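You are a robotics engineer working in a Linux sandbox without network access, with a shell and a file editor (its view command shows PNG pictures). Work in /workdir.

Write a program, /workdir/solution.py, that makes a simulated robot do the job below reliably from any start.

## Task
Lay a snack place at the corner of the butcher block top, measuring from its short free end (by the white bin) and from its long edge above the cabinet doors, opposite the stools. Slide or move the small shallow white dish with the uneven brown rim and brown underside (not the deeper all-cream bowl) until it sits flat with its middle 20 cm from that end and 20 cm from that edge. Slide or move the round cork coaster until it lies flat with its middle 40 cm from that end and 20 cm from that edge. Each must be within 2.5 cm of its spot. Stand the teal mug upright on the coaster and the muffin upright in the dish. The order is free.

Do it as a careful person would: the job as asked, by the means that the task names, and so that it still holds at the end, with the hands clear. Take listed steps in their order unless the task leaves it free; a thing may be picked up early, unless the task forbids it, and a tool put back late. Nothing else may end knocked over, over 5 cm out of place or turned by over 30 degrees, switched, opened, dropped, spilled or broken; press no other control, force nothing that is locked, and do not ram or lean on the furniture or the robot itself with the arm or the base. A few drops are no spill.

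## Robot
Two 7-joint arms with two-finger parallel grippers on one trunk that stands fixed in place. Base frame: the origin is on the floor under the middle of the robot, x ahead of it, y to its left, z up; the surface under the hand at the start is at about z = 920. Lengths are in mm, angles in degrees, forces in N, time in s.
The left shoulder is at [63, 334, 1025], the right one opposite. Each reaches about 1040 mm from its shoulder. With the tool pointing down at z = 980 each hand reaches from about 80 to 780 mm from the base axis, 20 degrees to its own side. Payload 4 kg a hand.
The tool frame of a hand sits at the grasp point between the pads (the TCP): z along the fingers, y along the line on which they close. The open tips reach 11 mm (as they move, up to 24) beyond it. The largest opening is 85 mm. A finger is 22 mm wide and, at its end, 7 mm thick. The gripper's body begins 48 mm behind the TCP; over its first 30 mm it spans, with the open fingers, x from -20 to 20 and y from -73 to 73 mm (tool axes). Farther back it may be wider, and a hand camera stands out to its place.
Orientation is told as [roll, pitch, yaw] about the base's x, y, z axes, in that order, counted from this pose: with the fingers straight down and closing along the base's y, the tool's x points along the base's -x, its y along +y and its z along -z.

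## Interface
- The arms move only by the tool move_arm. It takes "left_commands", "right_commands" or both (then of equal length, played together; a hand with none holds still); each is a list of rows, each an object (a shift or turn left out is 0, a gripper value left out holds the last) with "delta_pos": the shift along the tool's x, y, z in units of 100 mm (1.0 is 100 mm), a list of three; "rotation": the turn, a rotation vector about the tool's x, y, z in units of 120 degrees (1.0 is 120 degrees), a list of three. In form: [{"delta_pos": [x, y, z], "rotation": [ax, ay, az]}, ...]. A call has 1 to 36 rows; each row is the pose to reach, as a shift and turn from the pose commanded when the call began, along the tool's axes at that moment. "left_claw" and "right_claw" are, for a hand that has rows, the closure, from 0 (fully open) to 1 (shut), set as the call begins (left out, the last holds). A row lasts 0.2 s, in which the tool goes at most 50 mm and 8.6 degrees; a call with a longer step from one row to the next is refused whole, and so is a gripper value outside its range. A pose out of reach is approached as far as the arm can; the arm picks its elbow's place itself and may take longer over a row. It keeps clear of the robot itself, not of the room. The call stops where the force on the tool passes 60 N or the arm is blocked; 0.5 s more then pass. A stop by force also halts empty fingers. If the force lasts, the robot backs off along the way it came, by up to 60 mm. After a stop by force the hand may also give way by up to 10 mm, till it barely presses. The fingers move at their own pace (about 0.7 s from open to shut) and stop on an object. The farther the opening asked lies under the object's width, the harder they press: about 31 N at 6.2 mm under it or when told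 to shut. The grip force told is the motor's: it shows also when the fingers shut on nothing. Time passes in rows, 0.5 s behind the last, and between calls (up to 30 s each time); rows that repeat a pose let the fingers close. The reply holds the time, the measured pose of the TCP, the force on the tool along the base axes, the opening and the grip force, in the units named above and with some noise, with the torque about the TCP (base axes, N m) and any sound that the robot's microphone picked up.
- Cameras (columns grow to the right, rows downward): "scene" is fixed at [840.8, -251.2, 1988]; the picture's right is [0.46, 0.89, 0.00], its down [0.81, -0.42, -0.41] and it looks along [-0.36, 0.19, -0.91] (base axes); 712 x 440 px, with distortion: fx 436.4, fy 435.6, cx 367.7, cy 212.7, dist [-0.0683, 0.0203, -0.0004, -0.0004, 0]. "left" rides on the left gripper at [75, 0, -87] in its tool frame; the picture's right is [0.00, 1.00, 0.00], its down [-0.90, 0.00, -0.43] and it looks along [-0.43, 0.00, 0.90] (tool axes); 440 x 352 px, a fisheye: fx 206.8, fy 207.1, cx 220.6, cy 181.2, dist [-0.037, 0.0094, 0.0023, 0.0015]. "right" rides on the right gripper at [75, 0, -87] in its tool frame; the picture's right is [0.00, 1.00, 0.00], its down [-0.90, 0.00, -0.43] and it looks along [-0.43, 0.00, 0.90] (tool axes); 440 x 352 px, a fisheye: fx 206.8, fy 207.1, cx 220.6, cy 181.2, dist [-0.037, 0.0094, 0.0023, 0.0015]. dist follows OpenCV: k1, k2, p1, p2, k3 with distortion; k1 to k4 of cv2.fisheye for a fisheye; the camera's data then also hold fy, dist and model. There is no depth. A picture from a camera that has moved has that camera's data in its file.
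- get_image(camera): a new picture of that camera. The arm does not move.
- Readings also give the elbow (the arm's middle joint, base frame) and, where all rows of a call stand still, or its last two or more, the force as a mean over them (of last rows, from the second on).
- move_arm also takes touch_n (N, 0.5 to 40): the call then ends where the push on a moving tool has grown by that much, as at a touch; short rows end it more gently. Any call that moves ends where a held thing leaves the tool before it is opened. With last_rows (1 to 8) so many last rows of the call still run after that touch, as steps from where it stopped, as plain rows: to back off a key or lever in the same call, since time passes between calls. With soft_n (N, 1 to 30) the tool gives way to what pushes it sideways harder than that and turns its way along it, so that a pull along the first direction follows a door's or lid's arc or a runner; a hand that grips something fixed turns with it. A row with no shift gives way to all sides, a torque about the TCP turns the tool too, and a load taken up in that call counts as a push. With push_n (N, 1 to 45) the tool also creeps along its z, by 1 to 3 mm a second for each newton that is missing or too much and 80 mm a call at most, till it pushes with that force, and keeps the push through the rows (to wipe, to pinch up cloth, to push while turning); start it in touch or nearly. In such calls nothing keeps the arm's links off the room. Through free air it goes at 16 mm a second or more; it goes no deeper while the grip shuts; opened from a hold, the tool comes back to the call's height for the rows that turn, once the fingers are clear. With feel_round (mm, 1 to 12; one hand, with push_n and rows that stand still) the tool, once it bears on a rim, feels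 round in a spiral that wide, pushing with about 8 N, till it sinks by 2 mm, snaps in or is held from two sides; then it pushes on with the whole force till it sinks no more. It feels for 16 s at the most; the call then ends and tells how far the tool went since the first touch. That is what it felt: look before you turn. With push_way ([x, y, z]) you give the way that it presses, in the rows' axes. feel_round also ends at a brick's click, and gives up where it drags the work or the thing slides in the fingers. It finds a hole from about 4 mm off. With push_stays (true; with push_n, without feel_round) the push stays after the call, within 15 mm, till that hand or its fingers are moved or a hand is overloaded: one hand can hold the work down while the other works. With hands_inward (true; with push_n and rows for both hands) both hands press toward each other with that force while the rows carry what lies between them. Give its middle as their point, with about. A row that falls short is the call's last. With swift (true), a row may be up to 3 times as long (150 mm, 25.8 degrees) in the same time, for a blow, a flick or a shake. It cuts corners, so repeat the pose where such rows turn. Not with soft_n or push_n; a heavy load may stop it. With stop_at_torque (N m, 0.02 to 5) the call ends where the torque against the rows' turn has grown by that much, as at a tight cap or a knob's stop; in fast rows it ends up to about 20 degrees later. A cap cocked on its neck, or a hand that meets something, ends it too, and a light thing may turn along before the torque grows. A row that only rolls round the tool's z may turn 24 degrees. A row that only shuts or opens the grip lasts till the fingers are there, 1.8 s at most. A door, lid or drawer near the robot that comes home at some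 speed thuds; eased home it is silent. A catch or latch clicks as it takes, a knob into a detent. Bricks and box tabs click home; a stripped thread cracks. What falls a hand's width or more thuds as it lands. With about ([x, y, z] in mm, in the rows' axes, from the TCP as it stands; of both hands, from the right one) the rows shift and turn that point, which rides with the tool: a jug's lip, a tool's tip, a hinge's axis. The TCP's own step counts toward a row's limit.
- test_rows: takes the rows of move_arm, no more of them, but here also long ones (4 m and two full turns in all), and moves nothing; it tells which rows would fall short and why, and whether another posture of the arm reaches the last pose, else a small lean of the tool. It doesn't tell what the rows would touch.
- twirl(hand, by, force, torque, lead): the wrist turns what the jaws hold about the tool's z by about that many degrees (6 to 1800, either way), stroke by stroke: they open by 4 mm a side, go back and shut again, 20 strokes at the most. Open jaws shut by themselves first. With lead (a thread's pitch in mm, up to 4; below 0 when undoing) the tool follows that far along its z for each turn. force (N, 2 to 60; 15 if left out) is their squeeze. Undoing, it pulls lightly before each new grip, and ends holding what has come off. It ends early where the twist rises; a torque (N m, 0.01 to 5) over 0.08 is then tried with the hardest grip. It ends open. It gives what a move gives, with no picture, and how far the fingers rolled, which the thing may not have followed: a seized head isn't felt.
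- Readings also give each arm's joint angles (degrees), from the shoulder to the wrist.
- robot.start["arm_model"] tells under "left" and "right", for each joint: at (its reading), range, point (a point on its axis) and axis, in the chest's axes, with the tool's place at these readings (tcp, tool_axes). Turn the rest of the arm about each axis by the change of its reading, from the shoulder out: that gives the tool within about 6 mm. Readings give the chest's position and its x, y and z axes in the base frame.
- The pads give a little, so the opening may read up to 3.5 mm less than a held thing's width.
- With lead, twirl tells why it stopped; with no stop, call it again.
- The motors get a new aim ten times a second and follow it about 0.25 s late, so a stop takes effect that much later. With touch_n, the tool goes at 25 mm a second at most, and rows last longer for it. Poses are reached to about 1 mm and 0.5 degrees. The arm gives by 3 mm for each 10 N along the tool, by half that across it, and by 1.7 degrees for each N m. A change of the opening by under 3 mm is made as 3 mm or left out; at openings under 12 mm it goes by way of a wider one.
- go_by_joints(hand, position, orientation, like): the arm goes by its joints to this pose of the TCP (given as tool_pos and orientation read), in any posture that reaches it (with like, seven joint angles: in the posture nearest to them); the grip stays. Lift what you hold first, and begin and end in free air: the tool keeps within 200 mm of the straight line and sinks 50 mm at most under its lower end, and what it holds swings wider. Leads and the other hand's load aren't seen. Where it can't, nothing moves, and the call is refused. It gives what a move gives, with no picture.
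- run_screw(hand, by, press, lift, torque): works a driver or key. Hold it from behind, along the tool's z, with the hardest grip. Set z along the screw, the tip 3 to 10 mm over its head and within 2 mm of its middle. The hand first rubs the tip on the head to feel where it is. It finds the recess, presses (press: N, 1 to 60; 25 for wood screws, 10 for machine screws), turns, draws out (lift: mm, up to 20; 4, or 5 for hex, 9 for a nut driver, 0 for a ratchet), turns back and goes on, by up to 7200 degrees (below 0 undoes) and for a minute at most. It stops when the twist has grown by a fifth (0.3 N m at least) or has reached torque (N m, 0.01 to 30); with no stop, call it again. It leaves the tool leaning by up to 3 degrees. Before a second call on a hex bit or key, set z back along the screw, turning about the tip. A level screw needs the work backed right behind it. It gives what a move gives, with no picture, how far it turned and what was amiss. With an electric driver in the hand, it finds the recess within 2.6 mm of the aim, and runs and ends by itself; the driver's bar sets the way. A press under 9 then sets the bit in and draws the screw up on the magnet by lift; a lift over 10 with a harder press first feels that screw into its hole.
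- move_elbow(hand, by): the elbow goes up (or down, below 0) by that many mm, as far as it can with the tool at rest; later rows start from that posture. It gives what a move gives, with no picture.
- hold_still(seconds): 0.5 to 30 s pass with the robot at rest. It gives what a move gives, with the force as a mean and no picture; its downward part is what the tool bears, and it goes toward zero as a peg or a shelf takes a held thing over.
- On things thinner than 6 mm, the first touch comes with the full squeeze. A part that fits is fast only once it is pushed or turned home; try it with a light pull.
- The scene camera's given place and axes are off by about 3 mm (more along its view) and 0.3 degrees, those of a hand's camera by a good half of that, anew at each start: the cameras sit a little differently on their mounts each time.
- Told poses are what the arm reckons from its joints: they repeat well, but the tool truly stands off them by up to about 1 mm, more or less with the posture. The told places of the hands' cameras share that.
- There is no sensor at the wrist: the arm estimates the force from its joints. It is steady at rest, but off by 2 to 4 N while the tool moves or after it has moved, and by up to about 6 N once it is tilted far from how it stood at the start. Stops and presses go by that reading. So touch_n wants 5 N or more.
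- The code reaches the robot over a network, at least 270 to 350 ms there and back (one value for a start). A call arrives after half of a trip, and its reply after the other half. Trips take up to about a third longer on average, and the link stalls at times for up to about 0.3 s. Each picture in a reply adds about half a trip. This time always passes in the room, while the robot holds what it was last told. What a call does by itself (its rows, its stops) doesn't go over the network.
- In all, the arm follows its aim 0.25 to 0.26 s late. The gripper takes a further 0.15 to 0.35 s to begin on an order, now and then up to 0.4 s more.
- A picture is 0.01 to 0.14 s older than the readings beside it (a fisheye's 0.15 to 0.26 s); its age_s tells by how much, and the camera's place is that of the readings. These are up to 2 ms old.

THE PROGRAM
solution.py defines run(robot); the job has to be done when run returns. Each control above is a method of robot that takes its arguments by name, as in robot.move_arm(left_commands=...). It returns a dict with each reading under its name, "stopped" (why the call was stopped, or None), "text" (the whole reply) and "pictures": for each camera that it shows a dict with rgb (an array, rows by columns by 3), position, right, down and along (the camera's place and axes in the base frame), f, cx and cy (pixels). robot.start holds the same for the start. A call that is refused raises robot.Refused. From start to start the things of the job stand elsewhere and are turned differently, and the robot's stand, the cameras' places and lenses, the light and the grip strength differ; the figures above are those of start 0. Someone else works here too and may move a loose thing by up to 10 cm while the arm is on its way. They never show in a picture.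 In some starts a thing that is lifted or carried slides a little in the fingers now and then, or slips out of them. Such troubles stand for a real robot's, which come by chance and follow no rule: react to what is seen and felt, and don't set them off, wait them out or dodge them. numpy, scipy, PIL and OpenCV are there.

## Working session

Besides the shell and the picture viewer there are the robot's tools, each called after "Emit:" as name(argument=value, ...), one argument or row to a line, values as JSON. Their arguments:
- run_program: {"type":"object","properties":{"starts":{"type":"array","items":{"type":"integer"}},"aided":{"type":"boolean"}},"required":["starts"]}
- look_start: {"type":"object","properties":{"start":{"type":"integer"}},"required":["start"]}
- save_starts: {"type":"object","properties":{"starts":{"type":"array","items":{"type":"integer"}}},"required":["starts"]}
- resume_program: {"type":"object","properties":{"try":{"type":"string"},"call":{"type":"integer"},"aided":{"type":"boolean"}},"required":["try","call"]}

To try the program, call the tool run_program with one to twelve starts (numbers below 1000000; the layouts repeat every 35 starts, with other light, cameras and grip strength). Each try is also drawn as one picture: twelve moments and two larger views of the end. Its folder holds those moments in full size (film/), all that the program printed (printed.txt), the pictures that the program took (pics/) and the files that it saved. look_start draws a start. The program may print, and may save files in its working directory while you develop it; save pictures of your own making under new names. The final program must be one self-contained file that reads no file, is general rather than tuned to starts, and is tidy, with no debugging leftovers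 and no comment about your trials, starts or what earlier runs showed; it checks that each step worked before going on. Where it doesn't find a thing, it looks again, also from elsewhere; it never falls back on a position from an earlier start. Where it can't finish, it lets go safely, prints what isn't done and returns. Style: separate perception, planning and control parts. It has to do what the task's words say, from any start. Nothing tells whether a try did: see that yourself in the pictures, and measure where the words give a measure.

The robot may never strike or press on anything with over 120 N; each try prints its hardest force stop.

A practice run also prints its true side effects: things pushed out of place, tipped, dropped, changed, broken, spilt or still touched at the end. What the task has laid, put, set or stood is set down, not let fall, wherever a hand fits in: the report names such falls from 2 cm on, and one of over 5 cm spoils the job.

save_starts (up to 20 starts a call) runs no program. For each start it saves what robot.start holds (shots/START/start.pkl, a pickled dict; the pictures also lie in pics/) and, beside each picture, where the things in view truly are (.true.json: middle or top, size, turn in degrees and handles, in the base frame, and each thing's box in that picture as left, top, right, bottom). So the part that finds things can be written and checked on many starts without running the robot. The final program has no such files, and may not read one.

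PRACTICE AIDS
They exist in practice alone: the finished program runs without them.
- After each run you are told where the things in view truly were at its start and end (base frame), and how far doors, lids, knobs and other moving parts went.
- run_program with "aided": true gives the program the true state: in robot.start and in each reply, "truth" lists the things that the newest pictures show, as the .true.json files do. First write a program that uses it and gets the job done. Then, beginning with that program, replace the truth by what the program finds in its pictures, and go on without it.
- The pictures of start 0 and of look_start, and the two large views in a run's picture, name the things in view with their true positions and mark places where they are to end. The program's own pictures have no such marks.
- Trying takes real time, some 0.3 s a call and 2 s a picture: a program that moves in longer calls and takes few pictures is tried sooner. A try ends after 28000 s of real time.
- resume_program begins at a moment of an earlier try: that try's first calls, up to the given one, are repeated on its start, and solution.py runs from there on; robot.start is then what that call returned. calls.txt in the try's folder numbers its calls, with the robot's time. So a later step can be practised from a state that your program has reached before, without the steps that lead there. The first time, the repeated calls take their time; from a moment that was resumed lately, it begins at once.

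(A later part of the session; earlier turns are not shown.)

```bash
cd /workdir; grep -nE "RIGHTING|GRIP|PRINT|sight muffin|cand (cup|muffin)|REFUSED|SHORT|STOP" runs/043_start1005/log.txt | cut -c1-330 | head -90
```

```text
15:cand muffin [(0.4, [103.0, -477.0]), (0.27, [121.0, -557.0]), (0.26, [71.0, -371.0])]
22:cand muffin [(0.38, [87.0, -489.0]), (0.37, [155.0, -547.0]), (0.23, [123.0, -385.0])]
23:cand cup [(0.53, [149.0, -717.0]), (0.36, [121.0, -515.0]), (0.24, [-83.0, -405.0])]
27:cand muffin [(0.48, [175.0, -551.0]), (0.39, [119.0, -555.0]), (0.23, [91.0, -493.0])]
28:cand cup [(0.44, [125.0, -523.0]), (0.41, [131.0, -705.0]), (0.32, [213.0, -643.0])]
34:cand muffin [(0.75, [-12.0, 13.0]), (0.19, [-90.0, 327.0]), (0.14, [-54.0, 83.0])]
35:cand cup [(0.55, [22.0, -7.0]), (0.48, [-44.0, 137.0]), (0.48, [-100.0, 217.0])]
39:cand muffin [(0.43, [-18.0, 15.0]), (0.17, [-28.0, -59.0]), (0.12, [56.0, -205.0])]
40:cand cup [(0.87, [18.0, -19.0]), (0.61, [-74.0, 129.0]), (0.34, [-242.0, -79.0])]
41:sight muffin [589.2 178.2] err [-6.8  4.2] floor 0.0 lying turn 142.10129999162325 -157.0
45:cand muffin [(0.33, [-15.0, 21.0])]
46:cand cup [(0.95, [21.0, -16.0])]
47:sight muffin [588.9 177.3] err [-7.1  3.3] floor 0.0 lying turn 145.35958803344954 -157.0
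67:RIGHTING Thing(xy=array([588.9, 177.3]), floor=0.0, turn=145.35958803344954, lying=True) (Grip(hand='left', height=35.0, lean=30, skew=np.float64(-18.05145395001327), roll=180.0, ahead=0.0, aside=0.0, opening=85.0, closed=0.0), Grip(hand='left', height=50.0, lean=-35, skew=-90, roll=180.0, ahead=0.0, aside=0.0, opening=85.0, 
81:  #50 t=235.5 left rows=2 {} [588.8, 177.6, 955.3] F [-0.8, 2.3, 0.4] w 68.9 0.6 j3 -12 | muffin [596. 171.] z953.0 tilt73 yaw-161.0 STOP stopped in row 1 (left hand): the held thing left the tool; the commanded p  
95:cand muffin [(0.34, [24.0, 20.0]), (0.15, [-36.0, 66.0]), (0.13, [66.0, -188.0])]
96:cand cup [(0.75, [-2.0, -26.0]), (0.7, [-44.0, 126.0]), (0.53, [-42.0, 202.0])]
97:sight muffin [600.5 192.3] err [3.5 7.3] floor 0.0 lying turn 73.44047449417839 132.0
98:cand muffin [(0.34, [24.0, 22.0])]
99:cand cup [(0.76, [-2.0, -27.0])]
100:sight muffin [600.5 192.4] err [3.5 7.4] floor 0.0 lying turn 73.49831969130018 132.0
106:cand muffin [(0.38, [102.0, -488.0]), (0.3, [20.0, 16.0]), (0.26, [120.0, -568.0])]
109:RIGHTING Thing(xy=array([600.5, 192.4]), floor=0.0, turn=73.49831969130018, lying=True) (Grip(hand='left', height=35.0, lean=30, skew=np.float64(-91.74472778671407), roll=180.0, ahead=0.0, aside=0.0, opening=85.0, closed=0.0), Grip(hand='left', height=50.0, lean=-35, skew=np.float64(-91.74472778671407), roll=180.0, ahead=0.0
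123:  #81 t=298.9 left rows=5 {} [600.2, 192.8, 968.5] F [-0.5, 1.5, -0.7] w 66.4 0.9 j3 -14 | muffin [598. 190.] z959.0 tilt61 yaw112.0 STOP stopped in row 3 (left hand): the held thing left the tool; the commanded p  
131:cand muffin [(0.37, [19.0, 26.0]), (0.18, [-29.0, 54.0]), (0.11, [55.0, -220.0])]
132:cand cup [(0.82, [3.0, -28.0]), (0.6, [-125.0, 126.0]), (0.56, [-57.0, 106.0])]
133:sight muffin [612.1 211.2] err [2.1 7.2] floor 0.0 lying turn 83.26125787374299 141.0
134:cand muffin [(0.34, [19.0, 26.0])]
135:cand cup [(0.83, [3.0, -27.0])]
136:sight muffin [612.2 211.3] err [2.2 7.3] floor 0.0 lying turn 82.8744805962065 141.0
142:cand muffin [(0.38, [89.0, -507.0]), (0.27, [107.0, -585.0]), (0.26, [21.0, 17.0])]
147:cand muffin [(0.32, [12.0, 23.0]), (0.26, [-26.0, 61.0]), (0.11, [120.0, -73.0])]
148:cand cup [(0.77, [4.0, -27.0]), (0.6, [-52.0, 181.0]), (0.54, [-130.0, 137.0])]
149:sight muffin [613.  211.4] err [3.  7.4] floor 0.0 lying turn 83.38507477661778 141.0
150:cand muffin [(0.31, [21.0, 24.0])]
151:cand cup [(0.78, [5.0, -27.0])]
152:sight muffin [613.  211.3] err [3.  7.3] floor 0.0 lying turn 83.20082356244727 141.0
155:RIGHTING Thing(xy=array([613. , 211.3]), floor=0.0, turn=83.20082356244727, lying=True) (Grip(hand='left', height=35.0, lean=30, skew=np.float64(-84.22149199067074), roll=180.0, ahead=0.0, aside=0.0, opening=85.0, closed=0.0), Grip(hand='left', height=50.0, lean=-35, skew=np.float64(-84.22149199067074), roll=180.0, ahead=0.0
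168:  #109 t=360.5 left rows=5 {} [612.8, 211.4, 968.6] F [-1.6, 0.8, 0.2] w 65.5 1.7 j3 -14 | muffin [611. 209.] z961.0 tilt58 yaw119.0 STOP stopped in row 3 (left hand): the held thing left the tool; the commanded p  
176:cand muffin [(0.44, [8.0, 25.0]), (0.21, [-36.0, 39.0]), (0.09, [24.0, -205.0])]
177:cand cup [(0.81, [-4.0, -27.0]), (0.61, [-66.0, 159.0]), (0.53, [-144.0, 117.0])]
178:sight muffin [623.8 234. ] err [0.8 8. ] floor 0.0 lying turn 86.314864222361 144.0
179:cand muffin [(0.44, [8.0, 26.0])]
180:cand cup [(0.81, [-3.0, -27.0])]
181:sight muffin [623.7 233.7] err [0.7 7.7] floor 0.0 lying turn 86.07698507427368 144.0
187:cand muffin [(0.39, [76.0, -529.0]), (0.36, [14.0, 25.0]), (0.27, [94.0, -609.0])]
190:RIGHTING Thing(xy=array([623.7, 233.7]), floor=0.0, turn=86.07698507427368, lying=True) (Grip(hand='left', height=35.0, lean=20, skew=np.float64(-83.78403536446459), roll=180.0, ahead=0.0, aside=0.0, opening=85.0, closed=0.0), Grip(hand='left', height=50.0, lean=-45, skew=-90, roll=180.0, ahead=0.0, aside=0.0, opening=85.0, 
201:  #131 t=408.0 left rows=2 {} [623.8, 233.6, 955.2] F [-0.5, 0.7, 0.8] w 69.5 0.4 j3 -12 | muffin [621. 226.] z953.0 tilt73 yaw143.0 STOP stopped in row 1 (left hand): the held thing left the tool; the commanded p  
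208:  #138 t=419.0 left rows=14 {} [623.7, 234.2, 982.7] F [-0.9, 0.0, -1.0] w 63.2 1.5 j3 5 | muffin [623. 226.] z967.0 tilt50 yaw103.0 STOP stopped in row 10 (left hand): the held thing left the tool; the commanded   
215:cand muffin [(0.35, [3.0, 26.0]), (0.21, [-33.0, 34.0]), (0.12, [97.0, -104.0])]
216:cand cup [(0.74, [-5.0, -26.0]), (0.63, [-71.0, 142.0]), (0.44, [-157.0, 112.0])]
217:sight muffin [634.2 247.7] err [1.2 7.7] floor 0.0 lying turn 86.59354749307586 145.0
218:cand muffin [(0.36, [1.0, 26.0])]
219:cand cup [(0.74, [-7.0, -25.0])]
220:sight muffin [634.1 247.6] err [1.1 7.6] floor 0.0 lying turn 86.97145213348193 145.0
226:cand muffin [(0.38, [66.0, -543.0]), (0.37, [10.0, 25.0]), (0.26, [84.0, -623.0])]
229:RIGHTING Thing(xy=array([634.1, 247.6]), floor=0.0, turn=86.97145213348193, lying=True) (Grip(hand='left', height=35.0, lean=30, skew=np.float64(-84.42312139610897), roll=180.0, ahead=0.0, aside=0.0, opening=85.0, closed=0.0), Grip(hand='left', height=50.0, lean=-35, skew=-90, roll=180.0, ahead=0.0, aside=0.0, opening=85.0, 
245:  #164 t=471.0 left rows=5 {} [634.6, 247.8, 976.5] F [-0.7, 0.7, -0.4] w 63.6 1.7 j3 -14 | muffin [633. 242.] z970.0 tilt65 yaw128.0 STOP stopped in row 4 (left hand): the held thing left the tool; the commanded p  
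253:cand muffin [(0.24, [9.0, 24.0]), (0.12, [-55.0, 8.0]), (0.11, [85.0, -122.0])]
254:cand cup [(0.78, [-3.0, -26.0]), (0.51, [-79.0, 118.0]), (0.4, [-169.0, 98.0])]
255:sight muffin [646.6 269.4] err [1.6 7.4] floor 0.0 lying turn 82.0961344097486 140.0
256:cand muffin [(0.23, [10.0, 24.0])]
257:cand cup [(0.79, [-2.0, -26.0]), (0.08, [42.0, 50.0])]
258:sight muffin [646.7 269.7] err [1.7 7.7] floor 0.0 lying turn 81.72416184832015 140.0
264:cand muffin [(0.38, [54.0, -565.0]), (0.27, [8.0, 23.0]), (0.25, [72.0, -645.0])]
269:cand muffin [(0.27, [10.0, 22.0]), (0.13, [88.0, -120.0]), (0.09, [-52.0, 16.0])]
270:cand cup [(0.71, [-4.0, -26.0]), (0.4, [-76.0, 114.0]), (0.34, [-162.0, 112.0])]
271:sight muffin [646.7 268.9] err [1.7 6.9] floor 0.0 lying turn 81.48066778580845 140.0
272:cand muffin [(0.28, [11.0, 24.0])]
273:cand cup [(0.71, [-2.0, -27.0])]
274:sight muffin [646.6 268.9] err [1.6 6.9] floor 0.0 lying turn 82.0989301544979 140.0
277:RIGHTING Thing(xy=array([646.6, 268.9]), floor=0.0, turn=82.0989301544979, lying=True) (Grip(hand='left', height=35.0, lean=-30, skew=np.float64(88.46738931991183), roll=180.0, ahead=0.0, aside=0.0, opening=85.0, closed=0.0), Grip(hand='left', height=50.0, lean=35, skew=np.float64(88.46738931991183), roll=180.0, ahead=0.0, a
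287:  #189 t=526.6 left rows=2 {} [647.4, 268.7, 956.0] F [-0.1, 1.4, 1.9] w 78.8 0.0 j3 -23 | muffin [644. 262.] z953.0 tilt74 yaw140.0 STOP stopped in row 2 (left hand): the held thing left the tool; the commanded p  
292:  #194 t=533.0 left rows=5 {} [647.1, 268.9, 971.0] F [-0.9, 2.8, -0.6] w 65.5 0.9 j3 -23 | muffin [646. 267.] z961.0 tilt59 yaw118.0 STOP stopped in row 3 (left hand): the held thing left the tool; the commanded p  
300:cand muffin [(0.75, [1.0, -3.0]), (0.12, [-65.0, 75.0]), (0.11, [85.0, -59.0])]
301:sight muffin [647.6 188.9] err [-0.4 -3.1] floor 0.0  turn 92.0 92.0
302:cand muffin [(0.73, [1.0, -3.0])]
303:sight muffin [647.6 188.9] err [-0.4 -3.1] floor 0.0  turn 92.0 92.0
309:cand muffin [(0.8, [3.0, -3.0]), (0.39, [51.0, -495.0]), (0.27, [69.0, -575.0])]
312:GRIP muffin [647.6 188.9] [527.1 351.1] ('left', 12, 30, 180.0, 0.0, 64.6) rel 76
317:cand muffin [(0.7, [3.0, -2.0])]
318:sight muffin [648.6 187.9] err [ 0.6 -4.1] floor 0.0  turn 92.0 92.0
321:cand muffin [(0.66, [6.0, -2.0])]
322:sight muffin [648.6 187.9] err [ 0.6 -4.1] floor 0.0  turn 92.0 92.0
348:cand muffin [(0.78, [2.0, -3.0]), (0.16, [4.0, 87.0]), (0.14, [24.0, -93.0])]
349:sight muffin [528.1 349.1] err [ 1.1 -2.9] floor 7.0  turn 108.0 108.0
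350:cand muffin [(0.77, [3.0, -2.0])]
351:sight muffin [528.1 349.1] err [ 1.1 -2.9] floor 7.0  turn 108.0 108.0
356:cand muffin [(0.78, [4.0, -1.0]), (0.38, [172.0, -655.0]), (0.26, [140.0, -549.0])]
359:GRIP coaster [ 710.1 -146.9] [518.5 156.3] ('right', 10, 0, 180.0, 0.0, 0.0) rel False
```

```bash
cd /workdir && ls && wc -l src/*.py && sed -n 60,110p runs/043_start1005/log.txt | cut -c1-260
```

```text
__pycache__
dev
pics
runs
shots
solution.py
src
start0
   85 src/a_head.py
  421 src/b_perc.py
  309 src/c_plan.py
  146 src/d_ctrl.py
  424 src/e_job.py
 1385 total
  #34 t=206.1 right joints [658.3, -164.4, 1141.4] off 1.3 [15, 35, -2, 42, 1, 89, 0] like [16, 34, 0, 43, 0, 89, 0] 
  #35 t=208.0 right rows=1 {'right_claw': 0.0} [657.6, -162.6, 1139.2] F [-1.1, -0.1, 1.1] w 85.3 0.0 j3 -2 | muffin [596. 174.] z953.0 tilt74 yaw-157.0   
  #36 picture right 9
cand coaster [(0.83, [-1.0, 3.0]), (0.4, [-59.0, -85.0]), (0.25, [-3.0, 95.0])]
sight coaster [ 709.1 -146.9] err [-0.9  3.1] floor 0.0  turn None 90.0
cand coaster [(0.86, [0.0, 3.0])]
sight coaster [ 710.1 -146.9] err [0.1 3.1] floor 0.0  turn None 90.0
RIGHTING Thing(xy=array([588.9, 177.3]), floor=0.0, turn=145.35958803344954, lying=True) (Grip(hand='left', height=35.0, lean=30, skew=np.float64(-18.05145395001327), roll=180.0, ahead=0.0, aside=0.0, opening=85.0, closed=0.0), Grip(hand='left', height=50.0, l
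  #37 t=211.9 right joints [550.9, -546.7, 1163.5] off 0.3 [-23, 27, 1, 50, -1, 96, 1] like [-24, 26, 0, 51, 0, 96, 0] 
  #38 t=214.8 right joints [241.8, -736.1, 1190.1] off 0.2 [-65, 19, 2, 56, -1, 104, 1] like [-66, 19, 0, 57, 0, 104, 0] 
  #39 t=215.9 right rows=1 {'right_claw': 0.0} [241.9, -736.1, 1189.9] F [-1.4, 0.8, 2.3] w 85.3 0.1 j3 2 | muffin [596. 174.] z953.0 tilt74 yaw-157.0   
  #40 t=218.3 left joints [471.8, 545.2, 1137.1] off 0.6 [-33, 11, -1, 79, -6, 77, 14] like [-27, 10, 0, 80, 0, 76, 10] 
  #41 t=221.1 left joints [529.8, 217.7, 1080.3] off 0.7 [-9, 6, -14, 101, -18, 47, 39] like [14, 5, 0, 103, 0, 44, 21] 
  #42 t=222.2 left rows=1 {'left_claw': 0.0} [529.4, 218.3, 1080.2] F [-0.6, 3.1, 0.3] w 85.3 0.0 j3 -14 | muffin [596. 174.] z953.0 tilt74 yaw-157.0   
  #43 t=224.3 left rows=6 {} [564.0, 194.9, 1006.2] F [-1.4, 2.4, 0.9] w 85.3 0.1 j3 -11 | muffin [596. 174.] z953.0 tilt74 yaw-157.0   
  #44 t=227.6 left rows=9 {'touch_n': 8} [588.7, 177.1, 955.4] F [-0.2, 1.7, 0.0] w 85.3 0.1 j3 -12 | muffin [596. 174.] z953.0 tilt74 yaw-157.0   
  #45 t=229.1 left rows=1 {'left_claw': 0.12} [588.7, 177.4, 955.6] F [-0.1, 1.9, 0.0] w 75.2 0.0 j3 -12 | muffin [596. 173.] z953.0 tilt73 yaw-158.0   
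  #46 t=230.3 left rows=2 {} [588.7, 177.4, 955.5] F [0.0, 1.9, 0.1] w 75.2 0.2 j3 -12 | muffin [596. 173.] z953.0 tilt73 yaw-158.0   
  #47 t=231.9 left rows=1 {'left_claw': 0.15} [588.7, 177.4, 955.5] F [-0.1, 2.1, 0.1] w 72.5 0.3 j3 -12 | muffin [596. 172.] z953.0 tilt73 yaw-160.0   
  #48 t=233.1 left rows=2 {} [588.7, 177.4, 955.5] F [0.0, 2.0, -0.1] w 72.5 0.0 j3 -12 | muffin [596. 172.] z953.0 tilt73 yaw-160.0   
  #49 t=234.7 left rows=1 {'left_claw': 0.19} [589.1, 177.4, 956.8] F [-1.3, 2.8, 3.3] w 63.2 7.8 j3 -12 | muffin [596. 171.] z953.0 tilt73 yaw-162.0   
  #50 t=235.5 left rows=2 {} [588.8, 177.6, 955.3] F [-0.8, 2.3, 0.4] w 68.9 0.6 j3 -12 | muffin [596. 171.] z953.0 tilt73 yaw-161.0 STOP stopped in row 1 (left hand): the held thing left the tool; the commanded p  
  #51 t=236.8 left rows=2 {} [588.8, 177.6, 955.4] F [-1.1, 2.3, 0.1] w 68.9 0.1 j3 -12 | muffin [596. 171.] z953.0 tilt73 yaw-161.0   
  #52 t=238.1 left rows=1 {'left_claw': 0.23} [588.6, 177.6, 955.8] F [-1.5, 2.5, 1.2] w 66.8 1.7 j3 -12 | muffin [596. 171.] z953.0 tilt73 yaw-161.0   
  #53 t=239.4 left rows=2 {} [588.7, 177.5, 955.5] F [-1.2, 2.3, 1.0] w 66.4 1.3 j3 -12 | muffin [596. 171.] z953.0 tilt73 yaw-161.0   
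  #54 t=240.8 left rows=1 {'left_claw': 0.26} [588.5, 177.6, 956.1] F [-1.7, 2.7, 1.8] w 63.6 2.3 j3 -12 | muffin [596. 170.] z953.0 tilt73 yaw-162.0   
  #55 t=242.1 left rows=2 {} [588.5, 177.5, 955.9] F [-1.5, 2.6, 1.5] w 63.6 1.9 j3 -12 | muffin [596. 170.] z953.0 tilt73 yaw-162.0   
  #56 t=244.0 left rows=5 {} [589.8, 177.4, 981.6] F [-1.6, 1.1, -1.0] w 63.2 1.6 j3 -11 | muffin [595. 172.] z978.0 tilt66 yaw-172.0   
  #57 t=249.7 left rows=24 {} [588.6, 177.4, 981.9] F [0.6, 0.5, -0.4] w 63.2 1.6 j3 -2 | muffin [586. 168.] z963.0 tilt42 yaw93.0   
  #58 t=251.3 left rows=4 {} [588.3, 176.7, 972.3] F [0.0, 1.4, 2.6] w 63.6 3.4 j3 -2 | muffin [586. 168.] z963.0 tilt42 yaw93.0   
  #59 t=252.8 left rows=1 {'left_claw': 0.0} [588.4, 176.7, 970.2] F [0.4, 1.1, 0.6] w 85.3 0.0 j3 -2 | muffin [597. 185.] z953.0 tilt74 yaw132.0   
  #60 t=255.3 left rows=8 {} [566.2, 103.2, 1080.8] F [-0.4, 1.5, -0.4] w 85.3 0.1 j3 -3 | muffin [597. 185.] z953.0 tilt74 yaw132.0   
  #61 t=259.9 left joints [537.5, 192.8, 1181.6] off 0.5 [18, 15, 3, 65, -1, 85, 1] like [17, 15, 0, 65, 0, 85, 0] 
  #62 t=260.9 left rows=1 {'left_claw': 0.0} [537.6, 192.6, 1181.3] F [-1.5, 0.9, 0.2] w 85.3 0.1 j3 3 | muffin [597. 185.] z953.0 tilt74 yaw132.0   
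  #63 picture left 10
cand muffin [(0.34, [24.0, 20.0]), (0.15, [-36.0, 66.0]), (0.13, [66.0, -188.0])]
cand cup [(0.75, [-2.0, -26.0]), (0.7, [-44.0, 126.0]), (0.53, [-42.0, 202.0])]
sight muffin [600.5 192.3] err [3.5 7.3] floor 0.0 lying turn 73.44047449417839 132.0
cand muffin [(0.34, [24.0, 22.0])]
cand cup [(0.76, [-2.0, -27.0])]
sight muffin [600.5 192.4] err [3.5 7.4] floor 0.0 lying turn 73.49831969130018 132.0
  #64 t=266.1 left joints [493.8, 519.0, 1185.0] off 0.7 [-23, 18, 1, 60, -1, 95, 1] like [-23, 17, 0, 61, 0, 95, 0] 
  #65 t=269.1 left joints [242.1, 736.3, 1190.0] off 0.4 [-65, 19, 2, 56, -1, 104, 1] like [-66, 19, 0, 57, 0, 104, 0] 
  #66 t=270.2 left rows=1 {'left_claw': 0.0} [242.4, 736.2, 1189.9] F [-0.6, 0.1, 1.0] w 85.3 0.0 j3 2 | muffin [597. 185.] z953.0 tilt74 yaw132.0   
  #67 picture scene 11
cand dish [(0.96, [5.0, -2.0]), (0.37, [231.0, -828.0]), (0.25, [457.0, -432.0])]
cand muffin [(0.38, [102.0, -488.0]), (0.3, [20.0, 16.0]), (0.26, [120.0, -568.0])]
cand mug [(0.9, [-1.0, 1.0]), (0.08, [127.0, 117.0]), (0.06, [67.0, 25.0])]
cand coaster [(0.82, [-1.0, 1.0]), (0.33, [321.0, -183.0]), (0.32, [95.0, 659.0])]
RIGHTING Thing(xy=array([600.5, 192.4]), floor=0.0, turn=73.49831969130018, lying=True) (Grip(hand='left', height=35.0, lean=30, skew=np.float64(-91.74472778671407), roll=180.0, ahead=0.0, aside=0.0, opening=85.0, closed=0.0), Grip(hand='left', height=50.0, le
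  #68 t=276.2 left joints [493.4, 587.4, 1137.3] off 0.7 [-41, 30, -5, 51, -12, 103, 52] like [-31, 29, 0, 54, 0, 100, 48] 
```

```bash
cd /workdir && cat src/a_head.py src/b_perc.py
```

```text
"""Lay a snack place at the corner of a butcher block top.

The dish and the coaster are slid to their spots, the muffin is stood in the dish and
the mug on the coaster.  The file has four parts: perception (pictures to places),
planning (grips and routes), control (arm moves) and the job that ties them together.
Lengths are in mm, angles in degrees, forces in N, places in the robot's base frame.
"""
import itertools
from dataclasses import dataclass, replace

import cv2
import numpy as np
from scipy import ndimage
from scipy.spatial.transform import Rotation

TOP_Z = 920.0
SPOTS = {"dish": (200.0, 200.0), "coaster": (400.0, 200.0)}  # from the end, from the edge
BASE_OF = {"muffin": "dish", "mug": "coaster"}


@dataclass(frozen=True)
class Shape:
    """A round thing, the circle by which it is seen, and the level at which it bears a load."""
    radius: float
    height: float
    ring_radius: float
    ring_height: float
    seat: float = 0.0


SHAPES = {
    "dish": Shape(70.0, 42.0, 67.5, 41.0, seat=7.0),
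    "muffin": Shape(39.0, 75.0, 36.5, 48.0),
    "coaster": Shape(48.0, 7.0, 48.0, 7.0, seat=7.0),
    "mug": Shape(39.0, 95.0, 37.0, 94.0),
    "cup": Shape(30.0, 60.0, 20.0, 42.0),  # the muffin's paper cup, on its side
}
HANDLE_REACH = 78.0

# The muffin in its own frame: the chips on its cap, and the headings from which its sides bear
# flat on the pads, each with the opening that holds it gently and a cost for an uneasy seat.
MUFFIN_CHIPS = np.array([(-1, 3, 74), (11, 13, 70), (22, -10, 70), (-11, -22, 71),
                         (2, -13, 75), (-22, 11, 66), (-16, 21, 63)], float)
MUFFIN_HOLDS = ((22.0, 67.2, 0.0), (102.0, 65.0, 0.2), (282.0, 64.6, 1.0), (202.0, 67.8, 3.5))

# A muffin on its side: the slope of its axis, the height of its cap's middle, and the way
# there from its cup's middle.
LYING_SLOPE, LYING_HEIGHT, CUP_TO_CAP = 15.0, 35.0, 30.0


class Setback(Exception):
    """A step didn't work; the job looks afresh and goes on from what it finds."""


def unit(angle):
    """Level unit vector(s) at an angle from the base's x."""
    angle = np.radians(angle)
    return np.stack([np.cos(angle), np.sin(angle)], -1)


def bearing(vector):
    vector = np.asarray(vector)
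    return np.degrees(np.arctan2(vector[..., 1], vector[..., 0]))


def wrapped(angle):
    return (angle + 180.0) % 360.0 - 180.0


def distance(a, b):
    return np.linalg.norm(np.asarray(a) - np.asarray(b), axis=-1)


def ramp(value, low, high):
    """0 at low, 1 at high, and level beyond them."""
    return np.clip((value - low) / (high - low), 0, 1)


def at_height(xy, height):
    """Points that lie `height` above the top."""
    xy = np.asarray(xy, float)
    z = np.broadcast_to(TOP_Z + np.asarray(height, float), xy.shape[:-1])
    return np.concatenate([xy, z[..., None]], -1)


# ======================================================================================
# Perception
# ======================================================================================

class Grid:
    """A level raster; its rows run along the base's x and its columns along y."""

    def __init__(self, low, high, step):
        self.low, self.step = np.asarray(low, float), step
        axes = [np.arange(a, b + step / 2, step) for a, b in zip(low, high)]
        self.xy = np.stack(np.meshgrid(*axes, indexing="ij"), -1)
        self.shape = self.xy.shape[:2]

    @classmethod
    def around(cls, centre, reach, step):
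        return cls(np.asarray(centre) - reach, np.asarray(centre) + reach, step)

    def cell(self, xy):
        index = np.rint((np.asarray(xy) - self.low) / self.step).astype(int)
        index = np.clip(index, 0, np.array(self.shape) - 1)
        return index[..., 0], index[..., 1]


def chroma(rgb):
    """Log ratios red/green and blue/green, and log brightness."""
    logs = np.log(rgb + 4.0)
    return np.stack([logs[..., 0] - logs[..., 1], logs[..., 2] - logs[..., 1], logs[..., 1]], -1)


class Colours:
    """What a view shows at a 2-D array of points, classed relative to the wood's colour."""

    def __init__(self, rgb, seen, wood):
        self.rgb = rgb
        self.red, self.blue, self.light = np.moveaxis(chroma(rgb) - wood, -1, 0)
        clipped = ramp(rgb[..., 0], 240, 252) * ramp(self.blue, -0.25, -0.15)
        self.red = self.red + clipped * np.maximum(-0.06 - self.red, 0)  # bright wood runs out of red
        self.teal = seen & (self.red < -0.45) & (self.blue - self.red > 0.95) & (rgb[..., 1] > 35)
        self.teal &= rgb[..., 1] > 1.06 * rgb[..., 0]
        self.grey = seen & (self.blue > 0.27) & ~self.teal
        self.white = self.grey & (self.light > 0.0)
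        self.yellow = seen & (self.red + self.blue < -0.22) & (self.red < -0.11) & ~self.teal
        self.wood = seen & (self.blue < 0.24) & (self.red > -0.33) & ~self.yellow
        self.seen = seen


class View:
    """A picture with its camera; for a hand's camera, also the opening of the fingers."""

    def __init__(self, picture, opening=None):
        self.opening = opening
        self.rgb = np.asarray(picture["rgb"], np.float32)
        self.position = np.asarray(picture["position"], float)
        self.axes = np.array([picture[k] for k in ("right", "down", "along")], float)
        self.focal = np.array([picture["f"], picture.get("fy", picture["f"])], float)
        self.centre = np.array([picture["cx"], picture["cy"]], float)
        self.dist = np.asarray(picture.get("dist", np.zeros(5)), float)
        self.fisheye = picture.get("model") == "fisheye"
        tones = chroma(self.rgb[::2, ::2]).reshape(-1, 3)
        warm = (tones[:, 0] > 0.12) & (tones[:, 1] < -0.33)
        self.wood = np.median(tones[warm] if warm.any() else tones, axis=0)

    def project(self, points):
        """Pixels of points, and whether each lies in the usable field."""
        x, y, z = np.moveaxis((points - self.position) @ self.axes.T, -1, 0)
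        off_axis = np.arctan2(np.hypot(x, y), z)
        clear = True if self.opening is None else ~self.behind_fingers(x, y, z)
        if self.fisheye:
            bent = off_axis * np.polyval([*self.dist[3::-1], 1.0], off_axis ** 2)
            plane = np.stack([x, y], -1) * (bent / np.maximum(np.hypot(x, y), 1e-9))[..., None]
        else:
            k1, k2, p1, p2, k3 = self.dist
            x, y = x / np.maximum(z, 1.0), y / np.maximum(z, 1.0)
            r2 = x * x + y * y
            gain = np.polyval([k3, k2, k1, 1.0], r2)
            plane = np.stack([x * gain + 2 * p1 * x * y + p2 * (r2 + 2 * x * x),
                              y * gain + 2 * p2 * x * y + p1 * (r2 + 2 * y * y)], -1)
        pixels = self.centre + self.focal * plane
        size = np.array(self.rgb.shape[1::-1])
        inside = ((pixels > 1) & (pixels < size - 2)).all(-1) & (off_axis < np.radians(60))
        if self.fisheye:
            inside &= distance(pixels, self.centre) < 0.48 * size[0]
        return pixels.astype(np.float32), inside & clear

    def behind_fingers(self, x, y, z):
        """Whether rays, given in the camera's axes, cross the gripper's plane where it is solid."""
        length = 75.0 / np.maximum(0.9 * y + 0.43 * z, 1e-6)
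        aside, ahead = np.abs(x) * length, (0.9 * z - 0.43 * y) * length - 87.0
        half = self.opening / 2
        finger = (aside > 0.92 * half - 1) & (aside < 1.17 * half + 16 + 0.9 * np.maximum(8 - ahead, 0))
        return (finger & (ahead < 48 - 0.3 * half)) | (ahead < -40)

    def colours(self, xy, height):
        pixels, seen = self.project(at_height(xy, height))
        rgb = cv2.remap(self.rgb, pixels, None, cv2.INTER_CUBIC, borderMode=cv2.BORDER_REPLICATE)
        return Colours(np.clip(rgb, 0, 255), seen, self.wood)

    def grain(self, xy, height):
        """The size of a pixel at a place, in mm."""
        return float(distance(at_height(xy, height), self.position)) / self.focal[0]


def annulus(inner, outer, step):
    """A soft-edged ring kernel that sums to one, and the angle of each of its cells."""
    half = int(np.ceil(outer / step)) + 1
    x, y = np.mgrid[-half:half + 1, -half:half + 1] * step
    r = np.hypot(x, y)
    kernel = np.clip((outer - r) / step + 0.5, 0, 1) * np.clip((r - inner) / step + 0.5, 0, 1)
    return (kernel / kernel.sum()).astype(np.float32), np.arctan2(y, x).astype(np.float32)


def spread(field, kernel):
    return cv2.filter2D(field.astype(np.float32), -1, kernel, borderType=cv2.BORDER_CONSTANT)


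def smooth(image, sigma):
    return cv2.GaussianBlur(image.astype(np.float32), (0, 0), sigma)


class Plan:
    """A view redrawn from straight above, true to scale at one height."""

    def __init__(self, view, grid, height, hidden=None):
        self.grid, self.colours = grid, view.colours(grid.xy, height)
        self.grain = view.grain(grid.xy.mean((0, 1)), height)
        seen = self.colours.seen if hidden is None else self.colours.seen & ~hidden
        self.seen = ndimage.binary_erosion(seen, iterations=2)
        image = smooth(np.sqrt(self.colours.rgb), max(0.7, 0.4 * self.grain / grid.step))
        gx, gy = np.gradient(image, axis=(0, 1))
        floor = (0.12 * grid.step / self.grain) ** 2
        weight = self.seen / ((gx * gx + gy * gy).sum(-1) + floor)
        self.edge_cos = (gx * gx - gy * gy).sum(-1) * weight
        self.edge_sin = (2 * gx * gy).sum(-1) * weight

    def share(self, field, inner, outer):
        """Mean of a field over the visible part of a ring about each cell."""
        kernel, _ = annulus(inner, outer, self.grid.step)
        return spread(field * self.seen, kernel) / np.maximum(spread(self.seen, kernel), 0.3)

    def scatter(self, field, radius):
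        """Standard deviation of a field within a radius of each cell."""
        field = smooth(field, 2.4 / self.grid.step)
        variance = self.share(field * field, 0, radius) - self.share(field, 0, radius) ** 2
        return np.sqrt(np.maximum(variance, 0))

    def roundness(self, radius, width):
        """How well the edges follow a circle about each cell: 0 by chance, 1 at best."""
        kernel, angle = annulus(radius - width / 2, radius + width / 2, self.grid.step)
        votes = (spread(self.edge_cos, kernel * np.cos(2 * angle))
                 + spread(self.edge_sin, kernel * np.sin(2 * angle)))
        return votes / np.maximum(spread(self.seen, kernel), 0.55)

    def specks(self):
        """Small dark spots on a warm ground, such as the chips of a muffin."""
        sigma = 2.6 / self.grid.step
        light = smooth(self.colours.light, sigma)
        gx, gy = np.gradient(light)
        (gxx, gxy), gyy = np.gradient(gx), np.gradient(gy, axis=1)
        weakest = ((gxx + gyy) / 2 - np.hypot((gxx - gyy) / 2, gxy)) * sigma ** 2
        warm = smooth(self.colours.blue, 3 * sigma) < 0.12
        return np.clip((weakest - 0.012) / 0.02, 0, 1) * warm


def dish_likeness(plan, radius, line):
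    """White inside, ending at the brown rim; the deeper bowl is white to beyond that."""
    white = plan.colours.white
    return (plan.roundness(radius, line + 3) * ramp(plan.share(white, 50, 62), 0.3, 0.7)
            * ramp(plan.share(white, radius + 1, radius + 5), 0.9, 0.25))


def coaster_likeness(plan, radius, line):
    """A disc of one even, wood-like colour."""
    tones = plan.colours
    return (plan.roundness(radius, line) * ramp(plan.share(tones.wood, 0, radius - 5), 0.5, 0.8)
            * ramp(plan.share(plan.specks(), 0, 32), 0.03, 0.01)
            * ramp(plan.scatter(tones.red, radius - 8), 0.08, 0.04)
            * ramp(plan.share(tones.light, 0, radius - 8), -0.6, -0.3))


def mug_likeness(plan, radius, line):
    """A teal ring round a grey hollow; from straight above, it is only greener than its sides."""
    tones = plan.colours
    inside, rim, outside = (plan.share(tones.red, r - 2, r + 2) for r in (radius - 8, radius, radius + 8))
    ring = np.maximum(ramp(plan.share(tones.teal, radius - 2, radius + 2), 0.03, 0.3),
                      ramp(np.minimum(inside, outside) - rim, 0.04, 0.12))
    return (plan.roundness(radius, line + 3) * ring
            * ramp(plan.share(tones.teal, 0, radius - 8), 0.4, 0.1)
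            * ramp(plan.share(tones.wood, 0, radius - 8), 0.9, 0.5))


def muffin_likeness(plan, radius, line):
    """A roundish golden patch with dark chips."""
    tones = plan.colours
    return (ramp(plan.share(plan.specks(), 0, 32), 0.0, 0.06)
            * (0.2 + plan.roundness(radius, line + 5))
            * ramp(plan.share(tones.blue, 0, radius - 10), 0.08, -0.06)
            * ramp(plan.share(tones.light, 0, radius - 10), -0.45, -0.15))


def cup_likeness(plan, radius, line):
    """A small, bright patch that is paler than all round it."""
    tones = plan.colours
    paler = plan.share(tones.blue, 0, radius) - plan.share(tones.blue, 2 * radius, 2 * radius + line + 6)
    return ramp(paler, 0.05, 0.6) * ramp(plan.share(tones.light, 0, radius - 8), 0.3, 0.6)


LIKENESS = {"dish": dish_likeness, "coaster": coaster_likeness, "mug": mug_likeness,
            "muffin": muffin_likeness, "cup": cup_likeness}


def candidates(name, view, grid, allowed, floor=0.0, hidden=None):
    """Places where the named thing may be, as (score, xy), the best first."""
    shape = SHAPES[name]
    plan = Plan(view, grid, floor + shape.ring_height, hidden)
    score = LIKENESS[name](plan, shape.ring_radius, max(2.0, 1.3 * plan.grain))
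    in_view = spread(plan.colours.seen, annulus(0, shape.radius, grid.step)[0])
    score *= ramp(in_view, 0.35, 0.6) if view.fisheye else ramp(in_view, 0.6, 0.95)
    peaks = (score == ndimage.maximum_filter(score, int(60 / grid.step))) & (score > 0.05) & allowed
    return sorted(zip(score[peaks], grid.xy[peaks]), key=lambda found: -found[0])


def in_line_with(view, points, height, xy, radius, top):
    """Which points at a height the view sees in line with an upright cylinder at xy."""
    eye = view.position
    covered = np.zeros(points.shape[:-1], bool)
    for level in np.linspace(0.0, top, 9):
        scale = (eye[2] - TOP_Z - level) / (eye[2] - TOP_Z - height)
        covered |= distance(eye[:2] + (points - eye[:2]) * scale, xy) < radius
    return covered


def handle_bearing(view, xy, floor):
    """The way in which the handle of a mug at xy points, or None if it doesn't show."""
    mug, angles = SHAPES["mug"], np.arange(0.0, 360.0, 4.0)
    points = xy + np.arange(mug.radius + 7, HANDLE_REACH, 2.0)[None, :, None] * unit(angles)[:, None, :]
    votes = np.zeros(len(angles))
    for height in floor + np.array([0.75, 0.87]) * mug.height:
        body = in_line_with(view, points, height, xy, mug.radius + 3, floor + mug.height)
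        votes += (view.colours(points, height).teal & ~body).mean(1) / 2
    votes = ndimage.gaussian_filter1d(votes, 1.5, mode="wrap")
    return float(angles[votes.argmax()]) if votes.max() > 0.2 else None


@dataclass(frozen=True)
class Thing:
    """Where a thing stands, on how high a floor, and how a mug or a muffin is turned.

    A lying muffin is placed by the middle of its cap and turned the way that its cap points.
    """
    xy: np.ndarray
    floor: float = 0.0
    turn: float = None
    lying: bool = False


def sampled(image, view, points):
    pixels, _ = view.project(points)
    return ndimage.map_coordinates(image, [pixels[..., 1], pixels[..., 0]], order=1)


def upright_muffin(view, near, floor):
    """A muffin that stands near a place, by the pattern of its chips, or None."""
    light, grain = np.log(view.rgb[..., 1] + 8.0), view.grain(near, floor + 60)
    dark = np.clip((smooth(light, 4.0 / grain) - smooth(light, 1.2 / grain)) / 0.3, -0.15, 1)
    turns, places = np.arange(0.0, 360.0, 4.0), Grid.around(near, 10.0, 1.0).xy.reshape(-1, 2)
    x, y, z = MUFFIN_CHIPS.T
    pattern = x[:, None] * unit(turns)[:, None] + y[:, None] * unit(turns + 90)[:, None]
    score = sampled(dark, view, at_height(places[:, None, None] + pattern, floor + z)).mean(-1)
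    score -= 0.001 * distance(places, near)[:, None] ** 2
    place, turn = np.unravel_index(score.argmax(), score.shape)
    return Thing(places[place], floor, float(turns[turn])) if score.max() > 0.64 else None


def cup_outline(margin):
    """The four sides of the muffin's paper cup, widened by a margin.

    The points are measured from the cup's middle: along its axis, across it, toward the eye.
    """
    arc, along = unit(np.linspace(35.0, 145.0, 7)), np.linspace(-14.0, 12.0, 7)
    ends = [np.column_stack([np.full(7, level), radius * arc])
            for level, radius in ((18.0 + margin, 30.0), (-18.0 - margin, 22.5))]
    half_width = 26.2 + 0.21 * along + margin
    flanks = [np.column_stack([along, side * half_width, np.zeros(7)]) for side in (1, -1)]
    return np.array(ends + flanks)


def lying_muffin(view, near, floor):
    """A muffin on its side, by the outline of its cup near a place, or None."""
    turns, places = np.arange(0.0, 360.0, 4.0), Grid.around(near, 21.0, 1.5).xy.reshape(-1, 2)
    level, rise = unit(LYING_SLOPE)
    height = floor + LYING_HEIGHT - CUP_TO_CAP * rise
    axis = np.column_stack([level * unit(turns), np.full(len(turns), rise)])
    across = np.cross(view.position - at_height(near, height), axis)
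    across /= distance(across, 0)[:, None]
    frames = np.stack([axis, across, np.cross(axis, across)], 1)[:, None]
    blue, middles = smooth(chroma(view.rgb)[..., 1], 0.8), at_height(places, height)[:, None, None, None]
    inside, outside = (sampled(blue, view, middles + cup_outline(margin) @ frames) for margin in (-3, 3))
    score = ramp(inside - outside, 0.0, 0.3).mean(-1).prod(-1) ** 0.25
    weight = ramp(score, score.max() - 0.06, score.max())
    xy, turn = weight.sum(1) @ places / weight.sum(), float(bearing(weight.sum(0) @ unit(turns)))
    patch = Grid([-15.0, -15.0], [3.0, 15.0], 6.0).xy @ [unit(turn), unit(turn + 90)]
    paper = view.colours(xy + patch, height + 21).light
    if score.max() < 0.62 or paper.mean() - 2 * paper.std() < 0.38:
        return None
    return Thing(xy + CUP_TO_CAP * level * unit(turn), floor, turn, lying=True)


def floor_under(name, xy, things):
    """The height of what the named thing would stand on at xy."""
    base = BASE_OF.get(name)
    if base in things and distance(xy, things[base].xy) < 48:
        return SHAPES[base].seat
    return 0.0


def sight(name, view, near, reach, things):
    """The named thing as a hand's view shows it within reach of a place, or None."""
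    grid = Grid.around(near, reach + 90, 1.0 if reach < 150 else 2.0)
    enough = 0.43 if reach > 20 else 0.34  # the smaller the reach, the fewer the look-alikes
    hidden = None
    if name == "coaster" and "mug" in things:
        mug = SHAPES["mug"]
        hidden = in_line_with(view, grid.xy, SHAPES[name].height, things["mug"].xy,
                              mug.radius + 3, things["mug"].floor + mug.height)

    def places(kind, within, least):
        found = candidates(kind, view, grid, distance(grid.xy, near) < within,
                           floor_under(name, near, things), hidden)
        for score, xy in found[:3]:
            if score > least:
                yield xy, floor_under(name, xy, things)

    if name == "muffin":
        upright = (upright_muffin(view, *place) for place in places(name, reach, enough))
        lying = (lying_muffin(view, *place) for place in places("cup", reach + CUP_TO_CAP, 0.3))
        return next(filter(None, upright), None) or next(filter(None, lying), None)
    for xy, floor in places(name, reach, enough):
        return Thing(xy, floor, handle_bearing(view, xy, floor) if name == "mug" else None)
    return None


def shift_in_hand(before, after, point):
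    """How far a held, speckled thing with its top at `point` has moved between two hand views."""
    def texture(view):
        light = np.log(view.rgb.mean(-1) + 4.0)
        return np.clip(128 + 250 * (smooth(light, 1.0) - smooth(light, 8.0)), 0, 255).astype(np.uint8)

    middle, depth = before.project(point)[0], distance(point, before.position)
    grain = depth / before.focal[0]
    mask = cv2.circle(np.zeros(before.rgb.shape[:2], np.uint8), (int(middle[0]), int(middle[1])),
                      int(22 / grain), 255, -1)
    first, second = texture(before), texture(after)
    marks = cv2.goodFeaturesToTrack(first, 20, 0.02, 8, mask=mask)
    if marks is None or len(marks) < 4:
        return np.inf
    moved = cv2.calcOpticalFlowPyrLK(first, second, marks, None, winSize=(21, 21), maxLevel=1)[0]
    fit, agree = cv2.estimateAffinePartial2D(marks - middle, moved - middle, ransacReprojThreshold=2.0)
    if fit is None or agree.mean() < 0.5:
        return np.inf
    sunk = depth * (1 / np.hypot(*fit[:, 0]) - 1)
    return float(np.hypot(sunk, grain * np.hypot(*fit[:, 2])))


@dataclass(frozen=True)
class Top:
    """The butcher block: its corner, and the bearing of its short end."""
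    corner: np.ndarray
    turn: float

    def place(self, from_end, from_edge):
        return self.corner + from_edge * unit(self.turn) + from_end * unit(self.turn - 90)

    def inset(self, xy):
        """How far points lie inside the nearer of the two sides."""
        offset = np.asarray(xy) - self.corner
        return np.minimum(offset @ unit(self.turn), offset @ unit(self.turn - 90))


def side_line(tones, axis, band, count):
    """Of the first lines across an axis, the one that best parts grey from the wood after it.

    Returns its index and the number of cells along which it does so.
    """
    wood, grey, blue = (np.moveaxis(field, axis, 0).cumsum(0) / band
                        for field in (tones.wood, tones.grey, tones.blue))
    line = np.arange(band, count)
    sharp = ramp(2 * blue[line] - blue[line - band] - blue[line + band], 0.05, 0.3)
    outermost = ramp((wood[line] - wood[np.maximum(line - 5 * band, 0)]) / 5, 0.5, 0.25)
    parting = (grey[line] - grey[line - band]) * (wood[line + band] - wood[line])
    support = (parting * sharp * outermost).sum(1)
    return line[support.argmax()], support.max()


def fit_top(view, near, reach, step):
    """The top whose corner lies within reach of `near`, and how long its weaker side shows."""
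    along = np.arange(-reach, reach + 350.0, step)
    first, second = (axis[..., None] for axis in np.meshgrid(along, along, indexing="ij"))
    band, count = int(max(12.0 / step, 3)), int(2 * reach / step)
    fits = []
    for turn in np.arange(-12.0, 12.1, 0.5):
        points = near + first * unit(turn) + second * unit(turn - 90)
        tones = view.colours(points, 0.0)
        (row, edge), (column, end) = (side_line(tones, axis, band, count) for axis in (0, 1))
        corner = points[row:row + 2, column:column + 2].mean((0, 1))
        fits.append((edge + end, Top(corner, float(turn)), min(edge, end) * step))
    return max(fits, key=lambda fit: fit[0])[1:]


def clutter_in(view, grid, top, things):
    """Cells of the top that hold something other than the things; glare has no sharp edge."""
    tones = view.colours(grid.xy, 0.0)
    sharp = ndimage.morphological_gradient(tones.blue, size=3) > 0.25
    taken = tones.yellow | tones.teal | (tones.grey & ndimage.binary_dilation(sharp, iterations=2))
    taken &= top.inset(grid.xy) > 25
    for name, thing in things.items():
        radius = HANDLE_REACH if name == "mug" else SHAPES[name].radius
        taken &= ~in_line_with(view, grid.xy, 0.0, thing.xy, radius + 12, thing.floor + SHAPES[name].height)
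    patches, _ = ndimage.label(ndimage.binary_opening(taken, np.ones((2, 2))))
    return (patches > 0) & (np.bincount(patches.ravel())[patches] * grid.step ** 2 > 400)
```

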